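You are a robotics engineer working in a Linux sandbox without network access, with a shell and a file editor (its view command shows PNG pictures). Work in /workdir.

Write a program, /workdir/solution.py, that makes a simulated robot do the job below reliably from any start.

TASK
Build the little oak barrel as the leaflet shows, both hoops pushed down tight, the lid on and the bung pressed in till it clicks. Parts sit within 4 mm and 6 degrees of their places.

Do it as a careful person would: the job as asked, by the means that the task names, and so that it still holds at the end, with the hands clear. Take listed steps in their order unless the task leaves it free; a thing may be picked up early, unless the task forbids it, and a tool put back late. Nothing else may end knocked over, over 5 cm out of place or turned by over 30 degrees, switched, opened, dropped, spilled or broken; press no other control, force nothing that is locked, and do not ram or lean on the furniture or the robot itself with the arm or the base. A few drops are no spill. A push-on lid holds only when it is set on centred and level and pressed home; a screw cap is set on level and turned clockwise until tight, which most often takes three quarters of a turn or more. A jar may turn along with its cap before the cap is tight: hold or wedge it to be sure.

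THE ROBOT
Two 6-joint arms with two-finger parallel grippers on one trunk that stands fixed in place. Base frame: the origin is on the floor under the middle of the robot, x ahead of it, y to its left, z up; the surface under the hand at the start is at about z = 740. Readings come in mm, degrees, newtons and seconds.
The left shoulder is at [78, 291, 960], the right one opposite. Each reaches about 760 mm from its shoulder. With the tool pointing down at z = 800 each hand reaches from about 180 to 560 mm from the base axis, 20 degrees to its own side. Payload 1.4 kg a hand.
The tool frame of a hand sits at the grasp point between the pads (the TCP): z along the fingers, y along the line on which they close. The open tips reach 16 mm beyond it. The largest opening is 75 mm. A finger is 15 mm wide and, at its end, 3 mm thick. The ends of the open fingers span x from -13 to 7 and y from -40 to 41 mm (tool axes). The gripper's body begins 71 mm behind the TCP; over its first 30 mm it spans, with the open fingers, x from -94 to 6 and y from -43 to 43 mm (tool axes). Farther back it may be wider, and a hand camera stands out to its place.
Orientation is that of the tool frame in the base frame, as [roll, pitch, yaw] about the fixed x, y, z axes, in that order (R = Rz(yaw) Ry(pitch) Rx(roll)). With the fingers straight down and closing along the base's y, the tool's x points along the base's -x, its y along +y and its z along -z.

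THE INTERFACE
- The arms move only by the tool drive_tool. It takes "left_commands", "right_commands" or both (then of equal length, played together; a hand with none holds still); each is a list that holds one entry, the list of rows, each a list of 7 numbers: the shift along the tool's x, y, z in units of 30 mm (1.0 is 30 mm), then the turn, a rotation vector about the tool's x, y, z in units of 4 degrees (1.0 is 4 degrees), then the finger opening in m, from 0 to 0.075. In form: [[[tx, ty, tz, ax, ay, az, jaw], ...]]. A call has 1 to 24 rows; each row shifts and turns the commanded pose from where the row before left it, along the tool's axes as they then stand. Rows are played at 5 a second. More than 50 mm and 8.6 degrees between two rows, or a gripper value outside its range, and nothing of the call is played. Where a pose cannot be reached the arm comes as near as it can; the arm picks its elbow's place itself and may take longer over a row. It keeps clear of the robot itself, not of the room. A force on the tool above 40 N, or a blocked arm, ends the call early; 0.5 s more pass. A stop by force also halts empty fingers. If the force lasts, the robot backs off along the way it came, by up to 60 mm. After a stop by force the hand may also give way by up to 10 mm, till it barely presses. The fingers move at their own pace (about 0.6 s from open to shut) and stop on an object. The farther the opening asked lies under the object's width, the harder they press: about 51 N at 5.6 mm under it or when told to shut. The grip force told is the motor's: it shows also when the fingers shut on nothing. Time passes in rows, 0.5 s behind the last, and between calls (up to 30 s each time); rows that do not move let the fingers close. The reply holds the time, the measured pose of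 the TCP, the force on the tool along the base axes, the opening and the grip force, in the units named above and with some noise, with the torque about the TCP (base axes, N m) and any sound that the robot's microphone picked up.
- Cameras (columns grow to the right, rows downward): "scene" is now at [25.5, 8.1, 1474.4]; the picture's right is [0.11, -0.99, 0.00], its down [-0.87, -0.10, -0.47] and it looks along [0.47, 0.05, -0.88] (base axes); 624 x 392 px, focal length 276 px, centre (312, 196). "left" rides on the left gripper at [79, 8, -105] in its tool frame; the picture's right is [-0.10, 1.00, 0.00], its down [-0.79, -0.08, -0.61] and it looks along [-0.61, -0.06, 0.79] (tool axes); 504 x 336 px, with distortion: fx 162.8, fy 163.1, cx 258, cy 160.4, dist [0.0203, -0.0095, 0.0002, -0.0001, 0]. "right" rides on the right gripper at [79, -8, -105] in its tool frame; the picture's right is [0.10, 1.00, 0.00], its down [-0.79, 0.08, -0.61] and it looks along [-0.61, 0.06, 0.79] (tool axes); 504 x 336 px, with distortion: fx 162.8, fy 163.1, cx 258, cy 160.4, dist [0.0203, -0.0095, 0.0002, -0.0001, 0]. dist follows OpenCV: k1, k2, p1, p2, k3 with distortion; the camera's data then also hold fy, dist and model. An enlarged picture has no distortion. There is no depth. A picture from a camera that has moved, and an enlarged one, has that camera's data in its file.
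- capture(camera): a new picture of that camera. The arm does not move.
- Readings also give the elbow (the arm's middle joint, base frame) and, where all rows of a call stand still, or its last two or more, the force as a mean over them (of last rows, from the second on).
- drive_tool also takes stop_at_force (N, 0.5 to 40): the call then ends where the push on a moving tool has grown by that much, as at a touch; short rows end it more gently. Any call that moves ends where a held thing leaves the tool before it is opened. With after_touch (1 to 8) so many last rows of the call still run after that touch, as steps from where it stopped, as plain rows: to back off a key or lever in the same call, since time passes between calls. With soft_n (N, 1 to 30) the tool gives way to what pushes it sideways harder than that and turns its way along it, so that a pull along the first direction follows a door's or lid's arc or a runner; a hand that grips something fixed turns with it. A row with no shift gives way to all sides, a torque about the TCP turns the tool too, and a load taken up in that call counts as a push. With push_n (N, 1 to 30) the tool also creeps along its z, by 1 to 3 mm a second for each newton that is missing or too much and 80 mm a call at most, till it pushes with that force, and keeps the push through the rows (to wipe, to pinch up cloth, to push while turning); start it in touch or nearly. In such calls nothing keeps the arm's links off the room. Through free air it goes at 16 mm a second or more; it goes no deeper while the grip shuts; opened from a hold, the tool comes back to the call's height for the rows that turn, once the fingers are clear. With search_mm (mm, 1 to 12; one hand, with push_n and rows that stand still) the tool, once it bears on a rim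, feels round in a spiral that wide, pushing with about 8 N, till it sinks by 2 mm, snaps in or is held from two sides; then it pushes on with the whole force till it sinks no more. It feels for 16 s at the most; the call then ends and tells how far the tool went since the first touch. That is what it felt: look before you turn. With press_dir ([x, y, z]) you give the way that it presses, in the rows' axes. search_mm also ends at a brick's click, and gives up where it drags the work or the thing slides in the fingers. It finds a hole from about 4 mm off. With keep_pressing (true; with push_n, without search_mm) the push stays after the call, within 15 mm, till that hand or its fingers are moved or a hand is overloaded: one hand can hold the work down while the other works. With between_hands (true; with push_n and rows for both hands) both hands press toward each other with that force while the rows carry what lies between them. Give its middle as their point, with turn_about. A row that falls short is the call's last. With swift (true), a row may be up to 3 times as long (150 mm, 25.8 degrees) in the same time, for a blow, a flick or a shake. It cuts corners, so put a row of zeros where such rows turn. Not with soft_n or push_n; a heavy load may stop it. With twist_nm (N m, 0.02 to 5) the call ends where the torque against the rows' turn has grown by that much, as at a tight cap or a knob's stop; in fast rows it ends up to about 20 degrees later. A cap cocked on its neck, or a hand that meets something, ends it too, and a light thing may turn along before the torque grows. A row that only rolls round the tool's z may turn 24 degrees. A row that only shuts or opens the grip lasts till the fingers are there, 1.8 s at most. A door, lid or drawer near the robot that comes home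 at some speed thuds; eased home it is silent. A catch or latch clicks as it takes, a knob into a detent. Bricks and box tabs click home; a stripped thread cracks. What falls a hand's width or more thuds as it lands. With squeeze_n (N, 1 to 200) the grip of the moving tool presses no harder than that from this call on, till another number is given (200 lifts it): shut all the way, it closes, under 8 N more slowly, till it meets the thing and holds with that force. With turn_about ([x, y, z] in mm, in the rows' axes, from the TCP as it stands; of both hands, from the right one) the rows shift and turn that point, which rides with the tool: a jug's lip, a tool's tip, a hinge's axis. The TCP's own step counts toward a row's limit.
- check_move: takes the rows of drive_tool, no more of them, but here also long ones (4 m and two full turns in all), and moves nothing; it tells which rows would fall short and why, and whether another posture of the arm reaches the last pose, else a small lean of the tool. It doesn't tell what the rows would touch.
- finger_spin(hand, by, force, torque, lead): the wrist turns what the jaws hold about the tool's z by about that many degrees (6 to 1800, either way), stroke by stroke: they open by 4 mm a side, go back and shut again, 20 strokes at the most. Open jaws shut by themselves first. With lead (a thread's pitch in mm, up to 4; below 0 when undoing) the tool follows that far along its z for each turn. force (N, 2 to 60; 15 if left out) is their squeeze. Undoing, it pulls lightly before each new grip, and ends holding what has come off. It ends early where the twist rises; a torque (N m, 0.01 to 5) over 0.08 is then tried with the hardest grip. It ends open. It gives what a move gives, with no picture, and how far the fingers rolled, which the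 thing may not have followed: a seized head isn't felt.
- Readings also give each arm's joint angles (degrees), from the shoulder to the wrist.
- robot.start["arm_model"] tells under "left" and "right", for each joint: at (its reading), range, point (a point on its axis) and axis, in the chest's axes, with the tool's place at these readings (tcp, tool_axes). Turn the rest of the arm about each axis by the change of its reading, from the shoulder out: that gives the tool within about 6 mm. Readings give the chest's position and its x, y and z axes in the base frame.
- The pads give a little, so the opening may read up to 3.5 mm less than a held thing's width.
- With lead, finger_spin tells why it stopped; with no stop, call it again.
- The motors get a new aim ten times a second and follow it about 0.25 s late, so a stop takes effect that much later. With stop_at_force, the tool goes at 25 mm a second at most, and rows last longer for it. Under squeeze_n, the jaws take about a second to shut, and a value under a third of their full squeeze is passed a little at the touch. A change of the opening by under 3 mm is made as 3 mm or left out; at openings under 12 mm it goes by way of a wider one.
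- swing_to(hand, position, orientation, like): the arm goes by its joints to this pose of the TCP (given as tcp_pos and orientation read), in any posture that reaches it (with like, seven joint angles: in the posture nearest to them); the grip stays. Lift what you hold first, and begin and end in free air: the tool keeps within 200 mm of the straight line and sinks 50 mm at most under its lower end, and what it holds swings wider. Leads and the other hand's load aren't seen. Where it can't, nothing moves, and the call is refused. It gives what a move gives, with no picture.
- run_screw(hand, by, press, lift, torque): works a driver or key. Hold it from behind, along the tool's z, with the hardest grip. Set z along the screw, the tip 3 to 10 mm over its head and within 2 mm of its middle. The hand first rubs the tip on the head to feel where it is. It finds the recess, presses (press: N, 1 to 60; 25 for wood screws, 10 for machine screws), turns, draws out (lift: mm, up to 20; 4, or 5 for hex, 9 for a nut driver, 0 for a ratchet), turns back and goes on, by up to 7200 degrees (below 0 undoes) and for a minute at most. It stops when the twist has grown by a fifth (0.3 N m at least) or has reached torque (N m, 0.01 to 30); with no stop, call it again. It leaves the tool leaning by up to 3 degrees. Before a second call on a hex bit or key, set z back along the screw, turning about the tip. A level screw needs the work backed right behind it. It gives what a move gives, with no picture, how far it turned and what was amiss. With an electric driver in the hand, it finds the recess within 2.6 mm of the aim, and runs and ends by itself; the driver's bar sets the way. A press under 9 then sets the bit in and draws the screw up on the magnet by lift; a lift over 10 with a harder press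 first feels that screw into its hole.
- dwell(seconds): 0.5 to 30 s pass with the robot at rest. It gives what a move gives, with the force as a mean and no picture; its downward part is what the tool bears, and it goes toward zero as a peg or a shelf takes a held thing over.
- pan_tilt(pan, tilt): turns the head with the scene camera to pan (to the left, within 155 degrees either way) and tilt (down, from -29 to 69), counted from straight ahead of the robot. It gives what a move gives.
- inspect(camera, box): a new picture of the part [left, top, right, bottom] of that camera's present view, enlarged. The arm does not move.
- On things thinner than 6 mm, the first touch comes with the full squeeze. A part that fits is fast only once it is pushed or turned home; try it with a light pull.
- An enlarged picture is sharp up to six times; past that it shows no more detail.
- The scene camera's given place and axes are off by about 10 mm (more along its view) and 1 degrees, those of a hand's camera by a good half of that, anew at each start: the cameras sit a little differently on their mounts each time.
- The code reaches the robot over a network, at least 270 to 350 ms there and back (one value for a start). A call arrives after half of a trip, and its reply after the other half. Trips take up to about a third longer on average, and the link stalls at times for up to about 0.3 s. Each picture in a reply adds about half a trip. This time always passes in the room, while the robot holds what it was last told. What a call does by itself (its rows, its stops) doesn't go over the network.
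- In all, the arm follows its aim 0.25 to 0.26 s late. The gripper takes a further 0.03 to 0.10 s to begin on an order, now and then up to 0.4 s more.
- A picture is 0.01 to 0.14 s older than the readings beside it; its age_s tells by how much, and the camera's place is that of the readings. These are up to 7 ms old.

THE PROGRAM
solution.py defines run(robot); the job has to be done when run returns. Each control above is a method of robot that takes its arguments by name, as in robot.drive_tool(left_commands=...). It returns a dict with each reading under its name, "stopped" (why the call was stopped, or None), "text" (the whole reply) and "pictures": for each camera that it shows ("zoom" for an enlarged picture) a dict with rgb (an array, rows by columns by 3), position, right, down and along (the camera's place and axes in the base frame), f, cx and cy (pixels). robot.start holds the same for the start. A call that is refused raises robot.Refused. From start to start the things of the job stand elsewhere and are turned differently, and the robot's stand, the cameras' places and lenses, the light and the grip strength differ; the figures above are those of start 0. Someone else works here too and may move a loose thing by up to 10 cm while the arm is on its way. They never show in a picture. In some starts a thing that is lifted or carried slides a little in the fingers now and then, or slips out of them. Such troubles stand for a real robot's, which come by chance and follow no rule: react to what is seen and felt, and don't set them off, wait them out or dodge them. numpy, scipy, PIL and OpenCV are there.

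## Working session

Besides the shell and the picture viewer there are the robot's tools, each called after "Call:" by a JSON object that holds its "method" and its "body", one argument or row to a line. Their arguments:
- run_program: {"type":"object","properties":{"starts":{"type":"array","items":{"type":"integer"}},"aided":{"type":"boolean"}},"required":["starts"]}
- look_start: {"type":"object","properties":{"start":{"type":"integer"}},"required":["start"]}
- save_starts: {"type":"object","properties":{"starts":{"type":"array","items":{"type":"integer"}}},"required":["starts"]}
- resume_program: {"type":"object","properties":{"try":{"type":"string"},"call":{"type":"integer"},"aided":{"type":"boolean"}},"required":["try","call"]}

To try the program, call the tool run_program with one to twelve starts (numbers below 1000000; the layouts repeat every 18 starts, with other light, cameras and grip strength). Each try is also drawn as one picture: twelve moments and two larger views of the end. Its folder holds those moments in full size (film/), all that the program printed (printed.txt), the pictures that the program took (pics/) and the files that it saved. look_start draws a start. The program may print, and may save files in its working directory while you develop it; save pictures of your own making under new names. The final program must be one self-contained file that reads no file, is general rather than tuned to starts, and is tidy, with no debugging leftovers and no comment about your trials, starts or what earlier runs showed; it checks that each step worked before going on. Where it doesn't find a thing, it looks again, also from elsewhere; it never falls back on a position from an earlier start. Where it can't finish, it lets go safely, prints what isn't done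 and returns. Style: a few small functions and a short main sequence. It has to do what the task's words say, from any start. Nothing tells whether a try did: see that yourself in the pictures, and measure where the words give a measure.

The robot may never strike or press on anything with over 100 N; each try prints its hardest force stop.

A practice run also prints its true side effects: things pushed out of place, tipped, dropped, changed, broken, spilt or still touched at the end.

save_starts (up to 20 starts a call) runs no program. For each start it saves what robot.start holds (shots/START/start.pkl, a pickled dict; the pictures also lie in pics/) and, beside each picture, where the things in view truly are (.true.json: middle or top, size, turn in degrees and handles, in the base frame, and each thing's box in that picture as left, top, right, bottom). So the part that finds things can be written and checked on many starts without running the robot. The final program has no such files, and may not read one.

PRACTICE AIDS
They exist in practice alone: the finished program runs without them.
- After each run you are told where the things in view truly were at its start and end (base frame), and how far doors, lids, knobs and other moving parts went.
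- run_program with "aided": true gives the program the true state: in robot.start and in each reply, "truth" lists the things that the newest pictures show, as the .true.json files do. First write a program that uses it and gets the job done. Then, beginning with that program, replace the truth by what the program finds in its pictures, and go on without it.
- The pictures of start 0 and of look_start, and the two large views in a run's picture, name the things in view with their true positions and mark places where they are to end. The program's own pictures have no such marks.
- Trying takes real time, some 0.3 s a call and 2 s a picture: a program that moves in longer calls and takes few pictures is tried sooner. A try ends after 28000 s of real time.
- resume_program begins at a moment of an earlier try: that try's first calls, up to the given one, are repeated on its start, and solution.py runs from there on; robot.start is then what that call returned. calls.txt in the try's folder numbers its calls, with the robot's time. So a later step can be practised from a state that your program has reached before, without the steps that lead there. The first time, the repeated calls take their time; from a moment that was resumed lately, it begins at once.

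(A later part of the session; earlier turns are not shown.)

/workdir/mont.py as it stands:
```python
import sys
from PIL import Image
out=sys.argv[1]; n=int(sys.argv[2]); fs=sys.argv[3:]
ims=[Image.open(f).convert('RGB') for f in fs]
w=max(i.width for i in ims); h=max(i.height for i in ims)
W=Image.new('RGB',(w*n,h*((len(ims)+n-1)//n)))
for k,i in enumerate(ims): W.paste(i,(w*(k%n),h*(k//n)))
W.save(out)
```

Call:
{"method": "run_program", "body": {
  "starts": [0,1,2]
}}

```text
start 0: the program ran to its end; ended at 840 s after 468 calls; force stops 0; side effects: none; picture: runs/022_start0/film.png
truly, at the start (base frame, mm): barrel foot middle [521.0, 122.0, 752.0], turned 107.0 degrees; oak stave middle [401.0, -5.0, 751.0], turned -153.0 degrees; oak stave middle [416.0, -94.0, 751.0], turned -151.0 degrees; oak stave middle [432.0, -176.0, 751.0], turned -178.0 degrees; oak stave middle [344.0, -257.0, 751.0], turned 152.0 degrees; oak stave middle [378.0, 261.0, 751.0], turned -160.0 degrees; oak stave middle [381.0, 339.0, 751.0], turned -146.0 degrees; oak stave middle [393.0, 419.0, 751.0], turned 120.0 degrees; oak stave middle [417.0, 540.0, 751.0], turned 150.0 degrees; large hoop middle [560.0, 312.0, 748.0], turned 173.0 degrees; small hoop middle [626.0, 507.0, 748.0], turned 6.0 degrees; barrel lid middle [570.0, -55.0, 755.0], turned 2.0 degrees; cork bung middle [462.0, -398.0, 755.0], turned 97.0 degrees
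truly, at the end (base frame, mm): barrel foot middle [326.0, 11.0, 752.0], turned 113.0 degrees; oak stave middle [277.0, -9.0, 824.0], turned -157.0 degrees; oak stave middle [306.0, -38.0, 824.0], turned -112.0 degrees; oak stave middle [375.0, -9.0, 824.0], turned -22.0 degrees; oak stave middle [346.0, -37.0, 824.0], turned -67.0 degrees; oak stave middle [374.0, 32.0, 824.0], turned 23.0 degrees; oak stave middle [346.0, 60.0, 824.0], turned 68.0 degrees; oak stave middle [305.0, 60.0, 824.0], turned 113.0 degrees; oak stave middle [277.0, 31.0, 824.0], turned 158.0 degrees; large hoop middle [326.0, 11.0, 866.0], turned 120.0 degrees; small hoop middle [326.0, 12.0, 891.0], turned -120.0 degrees; barrel lid middle [327.0, 12.0, 912.0], turned -67.0 degrees; cork bung middle [327.0, 12.0, 917.0], turned -61.0 degrees; folded teal t-shirt middle [453.0, -631.0, 771.0], turned -89.0 degrees; folded teal t-shirt middle [444.0, -628.0, 750.0], turned -91.0 degrees
The barrel is built.

start 1: the program ran to its end; ended at 943 s after 517 calls; force stops 0; side effects: none; picture: runs/022_start1/film.png
truly, at the start (base frame, mm): barrel foot middle [377.0, -24.0, 752.0], turned -180.0 degrees; oak stave middle [284.0, -167.0, 751.0], turned -154.0 degrees; oak stave middle [243.0, -242.0, 751.0], turned -152.0 degrees; oak stave middle [249.0, -320.0, 751.0], turned -173.0 degrees; oak stave middle [319.0, -450.0, 751.0], turned 169.0 degrees; oak stave middle [291.0, 106.0, 751.0], turned -151.0 degrees; oak stave middle [267.0, 181.0, 751.0], turned -145.0 degrees; oak stave middle [278.0, 265.0, 751.0], turned 119.0 degrees; oak stave middle [282.0, 379.0, 751.0], turned 160.0 degrees; large hoop middle [476.0, 134.0, 748.0], turned 177.0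 degrees; small hoop middle [485.0, 294.0, 748.0], turned 168.0 degrees; barrel lid middle [458.0, -229.0, 755.0], turned -79.0 degrees; cork bung middle [567.0, -275.0, 755.0], turned 42.0 degrees; barrel leaflet middle [681.0, 3.0, 873.0], turned -88.0 degrees
truly, at the end (base frame, mm): barrel foot middle [325.0, -10.0, 752.0], turned 158.0 degrees; oak stave middle [374.0, -30.0, 824.0], turned -22.0 degrees; oak stave middle [346.0, -58.0, 824.0], turned -67.0 degrees; oak stave middle [305.0, -59.0, 824.0], turned -112.0 degrees; oak stave middle [277.0, -30.0, 824.0], turned -157.0 degrees; oak stave middle [277.0, 10.0, 824.0], turned 158.0 degrees; oak stave middle [374.0, 10.0, 824.0], turned 23.0 degrees; oak stave middle [345.0, 39.0, 824.0], turned 68.0 degrees; oak stave middle [305.0, 39.0, 824.0], turned 113.0 degrees; large hoop middle [325.0, -10.0, 866.0], turned -159.0 degrees; small hoop middle [325.0, -10.0, 890.0], turned 70.0 degrees; barrel lid middle [326.0, -9.0, 912.0], turned -22.0 degrees; cork bung middle [326.0, -9.0, 917.0], turned 41.0 degrees
Trying again: the stave is not where it was
Trying again: the stave does not stand in the groove
Trying again: the left hand cannot reach [403.  48. 952.]
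Trying again: stopped in row 10 (right hand): the arm was blocked (arm near the robot's body); the commanded pose is now the measured one
The barrel is built.

start 2: the program ran to its end; ended at 828 s after 467 calls; force stops 0; side effects: none; picture: runs/022_start2/film.png
truly, at the start (base frame, mm): barrel foot middle [478.0, -69.0, 752.0], turned -120.0 degrees; oak stave middle [376.0, -207.0, 751.0], turned -147.0 degrees; oak stave middle [374.0, -282.0, 751.0], turned -150.0 degrees; oak stave middle [354.0, -374.0, 751.0], turned 175.0 degrees; oak stave middle [350.0, -458.0, 751.0], turned 151.0 degrees; oak stave middle [332.0, 64.0, 751.0], turned -156.0 degrees; oak stave middle [303.0, 136.0, 751.0], turned -150.0 degrees; oak stave middle [329.0, 216.0, 751.0], turned 115.0 degrees; oak stave middle [336.0, 354.0, 751.0], turned -177.0 degrees; large hoop middle [507.0, 101.0, 748.0], turned 175.0 degrees; small hoop middle [579.0, 368.0, 748.0], turned 29.0 degrees; barrel lid middle [559.0, -344.0, 755.0], turned -119.0 degrees; cork bung middle [296.0, -546.0, 755.0], turned 109.0 degrees
truly, at the end (base frame, mm): barrel foot middle [330.0, 6.0, 752.0], turned -111.0 degrees; oak stave middle [380.0, -13.0, 824.0], turned -21.0 degrees; oak stave middle [353.0, -42.0, 824.0], turned -66.0 degrees; oak stave middle [312.0, -44.0, 824.0], turned -111.0 degrees; oak stave middle [283.0, -16.0, 824.0], turned -156.0 degrees; oak stave middle [281.0, 24.0, 824.0], turned 160.0 degrees; oak stave middle [349.0, 55.0, 824.0], turned 69.0 degrees; oak stave middle [378.0, 28.0, 824.0], turned 24.0 degrees; oak stave middle [309.0, 54.0, 824.0], turned 114.0 degrees; large hoop middle [330.0, 6.0, 865.0], turned 170.0 degrees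; small hoop middle [330.0, 6.0, 890.0], turned 6.0 degrees; barrel lid middle [331.0, 6.0, 912.0], turned -65.0 degrees; cork bung middle [331.0, 6.0, 917.0], turned -48.0 degrees
Trying again: the stave is not where it was
The barrel is built.
```

```bash
cd /workdir/runs; cp ../solution.py ../dev/old/solution_022.py; for s in 1 2; do echo "--- $s"; grep -n -B6 -A9 "TROUBLE" 022_start$s/log.txt | cut -c1-200; done
```

```text
--- 1
46-    [46] left [384.9  23.7 766.7] short  F [-1.9, 0.4, 0.3] gap 14.8
47-  [48] left camera: foot 77, s0 82, s7 42, left 90
48-== staves [49] t=88.3
49-> take stave 2 left [9. 0. 0.]
50-  [51] left camera: foot 71, s1 99, s2 100, left 97
51-  [53] left camera: foot 79, s1 100, s2 0, left 97
52:TROUBLE [53] the stave is not where it was
53-> survey
54-  [61] scene: s5 79, s6 96, s7 77, bung 88
55-  [61] scene: small 87, s1 100, s3 86, s4 100
56-  [61] scene: foot 85, lid 94, large 89, s0 100, s2 0
57-< find scene stave 2 None [318.2 179.  751.2] x [ 0. -0.  1.] z [-1.  -0.1  0. ]
58-== staves [62] t=109.0
59-> take stave 2 left [9. 0. 0.]
60-  [64] left camera: foot 68, large 100, s1 100, s2 100, left 100
61-  [66] left camera: foot 75, large 100, s1 100, s2 99, left 99
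--
239-  [320] left camera: foot 49, s0 92, s1 100, s3 98, s4 97, s5 97, s6 82, s7 68, bung 100, s2 59
240-  [322] left camera: foot 60, lid 95, s0 94, s1 99, s3 100, s4 93, s6 78, s7 74, bung 100, s2 68
241-    [323] left [281.  -15.2 899.8] short [0.5 1.  1.4] F [-0.2, -0.5, -0.1] gap 14.0
242-    [324] left [280.7 -16.  891.9] short [-0.7 -0.   1.1] F [-0.4, 0.0, 6.0] gap 14.0
243-    [325] left [279.9 -15.6 889.9] short  F [0.4, -0.2, 0.5] gap 28.1
244-  [327] left camera: foot 56, s0 32, s1 100, s3 100, s4 92, s6 75, s7 41, s2 100, left 100
245:TROUBLE [327] the stave does not stand in the groove
246-> survey
247-  [335] scene: bung 85
248-  [335] scene: small 87
249-  [335] scene: foot 70, lid 94, large 90, s0 97, s1 96, s3 88, s4 97, s5 96, s6 90, s7 92, s2 95
250-== large hoop [336] t=590.3
251-> place_hoop large hoop
252-> take large hoop left [59.  3. 24.]
253-  [338] left camera: large 77, left 100
254-  [340] left camera: large 88, left 92
--
321-  [417] right camera: foot 0/4, large 90/3, small 75/4, s0 81/3, s1 95/4, s3 95/4, s4 100/4, s5 21/3, s6 37/4, s7 55/3, s2 90/4, left 83, right 100
322-    [419] left [266.1  42.3 897.3] short [-6.3  2.4  0.7] F [-2.8, 2.3, 3.4] gap 29.9
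323-    [419] right [389.3 -44.  906. ] short [ 0.4 -2.7 11.4] F [4.0, -3.9, 23.4] gap 29.9
324-   !! [420] right hand out of reach, approached as far as the arm can: row 5 (row 5: joint 4 at its end (1 is at the shoulder); short by 5.0 mm and 0.0 degrees)
325-  [421] scene: foot 39, lid 94, large 7, small 2, s0 16, s3 69, s4 10, s5 6, s6 25, s7 0, s2 46, left 54, right 100
326-< press_rim small hoop 55 False [  0.5  -0.1 140.9   2.7  -2.    0.2]
327:TROUBLE [421] the left hand cannot reach [403.  48. 952.]
328-> survey
329-  [428] scene: bung 90
330-  [428] scene: 
331-  [428] scene: foot 31/5, lid 95, large 69/5, small 75/7, s0 100/4, s1 80/4, s3 17/6, s4 29/5, s5 52/5, s6 89/6, s7 77/5, s2 95/4
332-< find scene stave 3 NOT FOUND
333-  [431] left camera: foot 0, lid 77, large 80, small 88, s0 100, s1 68, s4 27, s5 100, s6 50, s7 89, s2 93, left 88
334-< find left camera stave 3 None [ 160.4 -382.1  751. ] x [-0. -0. -1.] z [ 0. -1.  0.]
335-== staves [432] t=776.9
336-> take stave 3 right [-6.  0.  0.]
337-   !! [433] right hand out of reach, approached as far as the arm can: row 10 (row 10: the arm would meet the robot's body; short by 8.0 mm and 4.0 degrees) / stops so far: 1 / stopped in row 10 (
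338:TROUBLE [433] stopped in row 10 (right hand): the arm was blocked (arm near the robot's body); the commanded pose is now the measured one
339-   !! [434] stops so far: 1
340-   !! [435] stops so far: 1
341-> survey
342-   !! [436] stops so far: 1
343-  [441] scene: bung 87, s3 0
344-  [441] scene: 
345-  [441] scene: foot 23, lid 94, large 74, small 80, s0 100, s1 74, s4 19, s5 46, s6 81, s7 74, s2 100
346-< find scene stave 3 foot [309.1  46.1 822.9] x [-0.4  0.9  0. ] z [ 0. -0.  1.]
347-< find scene stave 4 NOT FOUND
--- 2
57-    [62] left [279.2  26.2 766.9] short  F [0.3, 1.4, 0.2] gap 14.8
58-  [64] left camera: foot 79, s6 74, left 77
59-== staves [65] t=113.9
60-> take stave 0 left [9. 0. 0.]
61-  [67] left camera: foot 54, s0 89, s3 99, s4 97, left 98
62-  [69] left camera: foot 50, s0 0, s3 92, s4 100, left 99
63:TROUBLE [69] the stave is not where it was
64-> survey
65-  [77] scene: lid 98, s1 99, s2 99, s7 100, bung 91
66-  [77] scene: small 87, s3 100, s4 100, s5 95
67-  [77] scene: foot 85, large 89, s0 0, s6 100
68-< find scene stave 0 None [279.8 144.6 751.2] x [ 0. -0.  1.] z [-1.   0.2  0. ]
69-== staves [78] t=133.4
70-> take stave 0 left [9. 0. 0.]
71-  [80] left camera: foot 71, s4 100, s0 100, left 100
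72-  [82] left camera: foot 83, s4 70, s0 99, left 97
```

```bash
cd /workdir/runs; for s in 0 1; do echo "--- $s"; sed -n '/^== large hoop/,$p' 022_start$s/log.txt | grep -v "camera:\|scene:" | cut -c1-150; done
```

```text
--- 0
== large hoop [331] t=574.6
> place_hoop large hoop
> take large hoop left [ 7. 59. 24.]
    [336] left [579.1 362.8 765. ] short [-0.8  0.4  1.3] F [-2.6, 0.2, 0.2] gap 25.3
    [337] left [579.4 363.5 763.7] short  F [-2.2, -0.2, 0.1] gap 2.2
    [346] left [381.6  33.2 919. ] short [ 0.3 -0.4  0.2] F [-0.4, 0.0, 0.5] gap 2.2
    [347] left [382.  33. 919.] short  F [-1.7, 1.2, -0.5] gap 14.2
< leave left large hoop [ -0.2  -0.5 117.9  -0.5   0.6   0. ]
== large hoop [351] t=606.7
> press_hoop large hoop
    [356] left [284.2  66.6 882. ] short [-3.7  1.7  9.4] F [-0.9, 8.4, 26.0] gap 29.8
    [356] right [374.8 -61.9 884.6] short [-0.6 -1.7 10.2] F [1.6, -3.6, 19.3] gap 30.4
< press_rim large hoop 35 True [ -0.1  -0.6 117.3  -0.1  -1.4   0. ]
   !! [363] stopped in row 13 (right hand): touch
    [363] left [374.6  66.7 887.2] short [-0.8  3.2 15.4] F [-2.3, 2.5, 2.3] gap 30.1
    [363] right [285.2 -63.4 886. ] short [-2.4 -2.  14.2] F [-2.4, -4.6, 11.6] gap 30.4
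< press_rim large hoop -35 True [ -0.1  -0.6 116.7  -1.3  -0.4   0. ]
== small hoop [366] t=639.2
> place_hoop small hoop
> take small hoop left [-32.  43.  23.]
    [371] left [610.4 543.1 762.6] short [-0.1 -0.6 -0.1] F [-0.2, 0.8, 0.6] gap 26.2
    [372] left [610.3 543.3 762.6] short  F [0.1, 0.1, 0.9] gap 2.0
    [381] left [384.    0.9 919. ] short [-0.6 -0.1  0.1] F [-0.4, 0.1, -0.2] gap 2.0
    [382] left [387.6  -0.9 920.5] short  F [1.6, 0.3, 0.8] gap 13.9
< leave left small hoop [ -0.1   0.3 144.5  -3.3   3.2  -0. ]
== small hoop [386] t=672.6
> press_hoop small hoop
    [391] left [287.3  62.9 905.9] short [-3.6  0.7  9.1] F [-0.2, 7.0, 23.0] gap 29.8
    [391] right [369.9 -55.4 914.3] short [-2.4 -1.6 12.8] F [2.5, -2.4, 20.4] gap 30.4
< press_rim small hoop 35 True [  0.1   0.4 143.4  -2.8   0.4   0. ]
   !! [398] stopped in row 14 (right hand): touch
    [398] left [372.4  63.7 910.3] short [ 0.7  3.1 13.7] F [1.0, 1.9, 6.6] gap 29.8
    [398] right [286.8 -55.6 915.2] short [-3.4 -0.4 15.3] F [-2.1, -4.8, 11.5] gap 30.4
< press_rim small hoop -35 True [  0.2   0.7 145.6  -4.6  -0.2   0.1]
    [405] left [321.7  76.  907.6] short [-9.3  1.2 11.2] F [0.4, 6.1, 23.8] gap 29.8
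    [405] right [329.4 -66.3 914.9] short [-1.3  0.7 11.4] F [3.5, -6.0, 24.2] gap 30.4
< press_rim small hoop 0 True [  0.2   0.7 145.6  -4.1  -0.2   0.1]
   !! [408] right hand out of reach, approached as far as the arm can: row 7 (row 7: joint 4 at its end (1 is at the shoulder); short by 8.0 mm and 7.
    [412] left [268.2  44.2 906.2] short [-4.6 -0.9  9.6] F [-3.9, 9.3, 26.0] gap 29.6
    [412] right [387.  -40.5 913.1] short [-1.8 -4.4 11.7] F [3.5, -3.5, 18.5] gap 30.2
   !! [413] right hand out of reach, approached as far as the arm can: row 5 (row 5: joint 4 at its end (1 is at the shoulder); short by 7.0 mm and 0.
< press_rim small hoop 55 True [  0.4   0.6 143.1  -1.6  -1.6   0.1]
== lid [415] t=734.1
> place_lid lid
> take lid right [-32.  -7.  34.]
    [420] right [543.3 -73.9 774.8] short [-0.3  0.2  0.4] F [0.1, 0.0, 1.4] gap 35.5
    [421] right [543.8 -73.4 774.3] short  F [-2.4, -0.9, 0.8] gap 11.5
    slid [ 0.7  0.   1.6  0.1 -2.8 -0.2]
    [431] right [313.9  29.  933.2] short [ 0.6 -0.5  1.7] F [-0.9, 0.2, 4.8] gap 11.0
    [432] right [314.4  29.4 932.9] short  F [-0.9, -1.6, -0.5] gap 24.1
< leave right lid [  0.   -0.4 159.    0.3  -0.1 -89.6]
== lid [436] t=772.0
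> press_lid lid
   !! [440] stopped in row 18 (left hand): touch
    [440] left [332.3   4.8 945. ] short [ 0.9  3.2 19.8] F [-3.0, 1.0, 6.0] gap 61.8
< leave left lid [  1.7   0.2 158.6  -0.1  -0.1 -89.9]
== bung [444] t=792.9
> place_bung bung
> take bung right [ 0.  3. 33.]
    [449] right [ 461.5 -407.3  773.3] short [ 0.   0.3 -0.3] F [0.0, 0.4, 1.5] gap 53.0
    [450] right [ 461.4 -407.8  773.1] short  F [0.1, 0.2, 1.1] gap 29.2
    [461] right [333.1  -1.2 941.6] short [-0.  -1.3  2.2] F [1.2, 1.5, 7.0] gap 29.2
   !! [462] heard: snap
    [462] right [330.7  -1.5 928.3] short [-2.3 -1.7 11.6] F [-1.1, -2.7, 26.6] gap 29.2
    [463] right [332.8   0.3 927.7] short  F [-0.3, -2.4, 24.7] gap 42.0
< leave right bung [0.  0.  4.6 0.  0.  0. ]
> let_go
--- 1
== large hoop [336] t=590.3
> place_hoop large hoop
> take large hoop left [59.  3. 24.]
    [341] left [541.4 147.6 762.4] short [ 0.8 -1.9 -1.3] F [0.6, 0.6, 2.4] gap 25.2
    [342] left [541.  147.8 762.3] short  F [-0.3, -0.4, 1.0] gap 2.2
    slid [-1.8 -0.  -0.5  0.5  0.1 -1.4]
    [352] left [384.2  24.5 918.3] short [ 0.  -0.6 -0.1] F [-0.2, 0.1, -0.3] gap 2.2
    [353] left [384.7  24.9 917.8] short  F [-1.0, 0.2, 0.4] gap 14.4
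< leave left large hoop [ -0.2  -0.5 118.    0.2   0.1   0. ]
== large hoop [357] t=626.6
> press_hoop large hoop
   !! [362] stopped in row 13 (left hand): touch
    [362] left [284.2  64.3 887.2] short [-2.8  1.9 13.3] F [-1.8, 4.0, 10.1] gap 30.2
    [362] right [375.9 -64.5 888.3] short [ 1.2 -1.6 14.3] F [0.2, -0.7, 4.4] gap 30.2
< press_rim large hoop 35 True [  0.1  -0.4 117.5   0.2  -0.9  -0. ]
   !! [369] stopped in row 13 (right hand): touch
    [369] left [374.9  63.7 888.5] short [ 0.2  2.2 15.5] F [0.7, 1.1, 4.1] gap 30.2
    [369] right [283.3 -64.  886.1] short [-3.7 -0.  13.6] F [-0.7, -4.2, 10.7] gap 30.2
< press_rim large hoop -35 True [  0.1  -0.4 117.1  -0.9  -0.4  -0. ]
== small hoop [372] t=658.1
> place_hoop small hoop
> take small hoop left [53. -3. 24.]
    [377] left [543.  304.3 763.2] short [ 0.7 -1.4  0.2] F [0.0, -0.1, 4.1] gap 26.3
    [378] left [543.1 304.5 762. ] short  F [-1.1, 0.0, 1.0] gap 2.2
    [388] left [318.4 -52.3 918.2] short [ 0.6  0.4 -0.8] F [0.9, -2.2, -0.1] gap 2.2
    [389] left [318.7 -56.5 919.5] short  F [-1.6, -1.4, -0.8] gap 14.0
< leave left small hoop [  1.6  -0.1 143.2  -3.4   2.1   0. ]
== small hoop [393] t=695.8
> press_hoop small hoop
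    [398] left [285.4  60.6 904.4] short [-5.8  0.7  8.5] F [-1.8, 9.0, 27.0] gap 29.9
    [398] right [370.6 -56.8 915. ] short [-2.1 -0.6 13.1] F [2.6, -2.5, 23.8] gap 30.2
< press_rim small hoop 35 True [  0.9  -0.1 141.9  -2.5  -0.    0.1]
    [405] left [373.6  63.8 900. ] short [2.  5.6 2.4] F [0.1, 4.0, 4.1] gap 29.9
    [405] right [287.5 -60.5 907.7] short [-2.6 -2.3  8.8] F [0.0, -8.3, 22.8] gap 29.9
< press_rim small hoop -35 False [  0.6   0.2 143.5  -2.4  -0.6   0.1]
    [412] left [327.5  76.9 900.3] short [-3.3  6.3  2.5] F [1.6, 3.3, 5.2] gap 29.9
    [412] right [322.9 -74.4 907.1] short [-7.9 -2.8 11.2] F [2.1, -5.7, 23.0] gap 29.9
< press_rim small hoop 0 False [  0.5   0.1 142.2   0.1  -2.1   0.1]
   !! [415] right hand out of reach, approached as far as the arm can: row 7 (row 7: joint 4 at its end (1 is at the shoulder); short by 3.0 mm and 2.
    [419] left [266.1  42.3 897.3] short [-6.3  2.4  0.7] F [-2.8, 2.3, 3.4] gap 29.9
    [419] right [389.3 -44.  906. ] short [ 0.4 -2.7 11.4] F [4.0, -3.9, 23.4] gap 29.9
   !! [420] right hand out of reach, approached as far as the arm can: row 5 (row 5: joint 4 at its end (1 is at the shoulder); short by 5.0 mm and 0.
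< press_rim small hoop 55 False [  0.5  -0.1 140.9   2.7  -2.    0.2]
TROUBLE [421] the left hand cannot reach [403.  48. 952.]
> survey
< find scene stave 3 NOT FOUND
< find left camera stave 3 None [ 160.4 -382.1  751. ] x [-0. -0. -1.] z [ 0. -1.  0.]
== staves [432] t=776.9
> take stave 3 right [-6.  0.  0.]
   !! [433] right hand out of reach, approached as far as the arm can: row 10 (row 10: the arm would meet the robot's body; short by 8.0 mm and 4.0 de
TROUBLE [433] stopped in row 10 (right hand): the arm was blocked (arm near the robot's body); the commanded pose is now the measured one
   !! [434] stops so far: 1
   !! [435] stops so far: 1
> survey
   !! [436] stops so far: 1
< find scene stave 3 foot [309.1  46.1 822.9] x [-0.4  0.9  0. ] z [ 0. -0.  1.]
< find scene stave 4 NOT FOUND
   !! [442] stops so far: 1
   !! [443] stops so far: 1
< find left camera stave 4 NOT FOUND
   !! [445] stops so far: 1
   !! [446] stops so far: 1
< find right camera stave 4 NOT FOUND
   !! [448] stops so far: 1
   !! [449] stops so far: 1
< find left camera stave 4 foot [280.5  15.5 823.4] x [-0.9  0.4 -0. ] z [-0.  0.  1.]
   !! [451] stops so far: 1
== small hoop [451] t=814.7
> press_hoop small hoop
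   !! [452] stops so far: 1
   !! [455] stops so far: 1
   !! [456] stops so far: 1
    [456] left [288.2  53.9 911.4] short [-4.4  2.1  8.2] F [-1.4, 8.2, 26.4] gap 29.9
    [456] right [372.3 -65.6 905.9] short [-1.5 -1.5 12.9] F [3.9, -3.4, 25.7] gap 30.2
   !! [457] stops so far: 1
< press_rim small hoop 35 True [  0.4  -1.  142.9   4.2  -3.1   0.1]
   !! [459] stops so far: 1
   !! [462] stops so far: 1
   !! [463] stops so far: 1 / stopped in row 13 (right hand): touch
    [463] left [372.4  55.2 914.5] short [-0.4  4.2 14.8] F [2.2, 0.9, 7.0] gap 30.2
    [463] right [287.4 -64.7 908.8] short [-4.   0.8 15.4] F [-1.3, -4.2, 11.3] gap 30.2
   !! [464] stops so far: 1
< press_rim small hoop -35 True [  0.3  -1.  141.7   3.6  -1.6   0.2]
   !! [466] stops so far: 1
== lid [466] t=847.1
> place_lid lid
> take lid right [-32.  -3.  35.]
   !! [467] stops so far: 1
   !! [469] stops so far: 1
   !! [471] stops so far: 1
    [471] right [ 457.3 -189.5  774.4] short [ 2.2 -0.1 -0.7] F [1.5, 0.4, 1.7] gap 35.3
   !! [472] stops so far: 1
    [472] right [ 457.4 -189.2  774.2] short  F [-0.7, -0.1, 1.9] gap 11.2
   !! [473] stops so far: 1
   !! [475] stops so far: 1
   !! [478] stops so far: 1
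   !! [480] stops so far: 1
   !! [481] stops so far: 1 / stopped in row 8 (right hand): touch
    [481] right [300.    6.3 932.2] short [-0.3 -0.4  2.7] F [0.0, -0.5, 0.2] gap 11.2
   !! [482] stops so far: 1
    [482] right [300.1   6.5 932.1] short  F [0.3, 0.6, 1.2] gap 24.5
   !! [483] stops so far: 1
   !! [485] stops so far: 1
< leave right lid [ -0.7  -0.6 159.3  -0.1  -0.2 -45.2]
== lid [486] t=880.9
> press_lid lid
   !! [487] left hand out of reach, approached as far as the arm can: row 14 (row 14: joint 4 at its end (1 is at the shoulder); short by 10.0 mm and 
   !! [489] stops so far: 1
   !! [490] stops so far: 1 / stopped in row 19 (left hand): touch
    [490] left [328.7   3.1 945.7] short [-1.6  7.3 20.4] F [0.9, -3.1, 8.2] gap 61.9
   !! [491] left hand out of reach, approached as far as the arm can: row 3 (row 3: joint 4 at its end (1 is at the shoulder); short by 9.0 mm and 0.0
   !! [493] stops so far: 1
< leave left lid [  0.9   0.7 159.4  -0.4  -0.2 -45.5]
== bung [494] t=899.2
> place_bung bung
> take bung right [-3.  1. 33.]
   !! [495] stops so far: 1
   !! [497] stops so far: 1
   !! [499] stops so far: 1
    [499] right [ 572.1 -264.   773.1] short [-1.   0.5 -0.8] F [-0.2, -0.3, 0.6] gap 53.3
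   !! [500] stops so far: 1
    [500] right [ 572.2 -263.9  773.1] short  F [0.5, 0.1, 0.6] gap 29.5
   !! [501] stops so far: 1
    slid [ 0.9 -0.5 -1.  -0.2 -1.6  0.1]
   !! [503] stops so far: 1
   !! [506] stops so far: 1
   !! [508] stops so far: 1
   !! [510] stops so far: 1
    [510] right [328.7  -1.8 941.7] short [ 0.7 -0.3  3.2] F [-0.3, 0.1, 6.3] gap 29.5
   !! [511] heard: snap / stops so far: 1
    [511] right [325.7  -1.7 926. ] short [-2.1 -0.5 10. ] F [-2.3, -2.5, 25.1] gap 29.5
   !! [512] stops so far: 1
    [512] right [326.5  -0.1 925.7] short  F [0.5, 0.0, 27.0] gap 42.5
   !! [513] stops so far: 1
   !! [515] stops so far: 1
< leave right bung [0.  0.  4.6 0.  0.  0. ]
> let_go
   !! [517] stops so far: 1
```

```bash
cd /workdir/runs/022_start0; ls o3[89]*.jpg o40*.jpg o41*.jpg | tr '\n' ' '; python3 /workdir/mont.py /tmp/m.png 2 o384.jpg o386.jpg o402.jpg o414.jpg
```

```text
o384.jpg o386.jpg o388.jpg o389.jpg o393.jpg o395.jpg o396.jpg o400.jpg o402.jpg o403.jpg o407.jpg o409.jpg o410.jpg o414.jpg o417.jpg o419.jpg 
```

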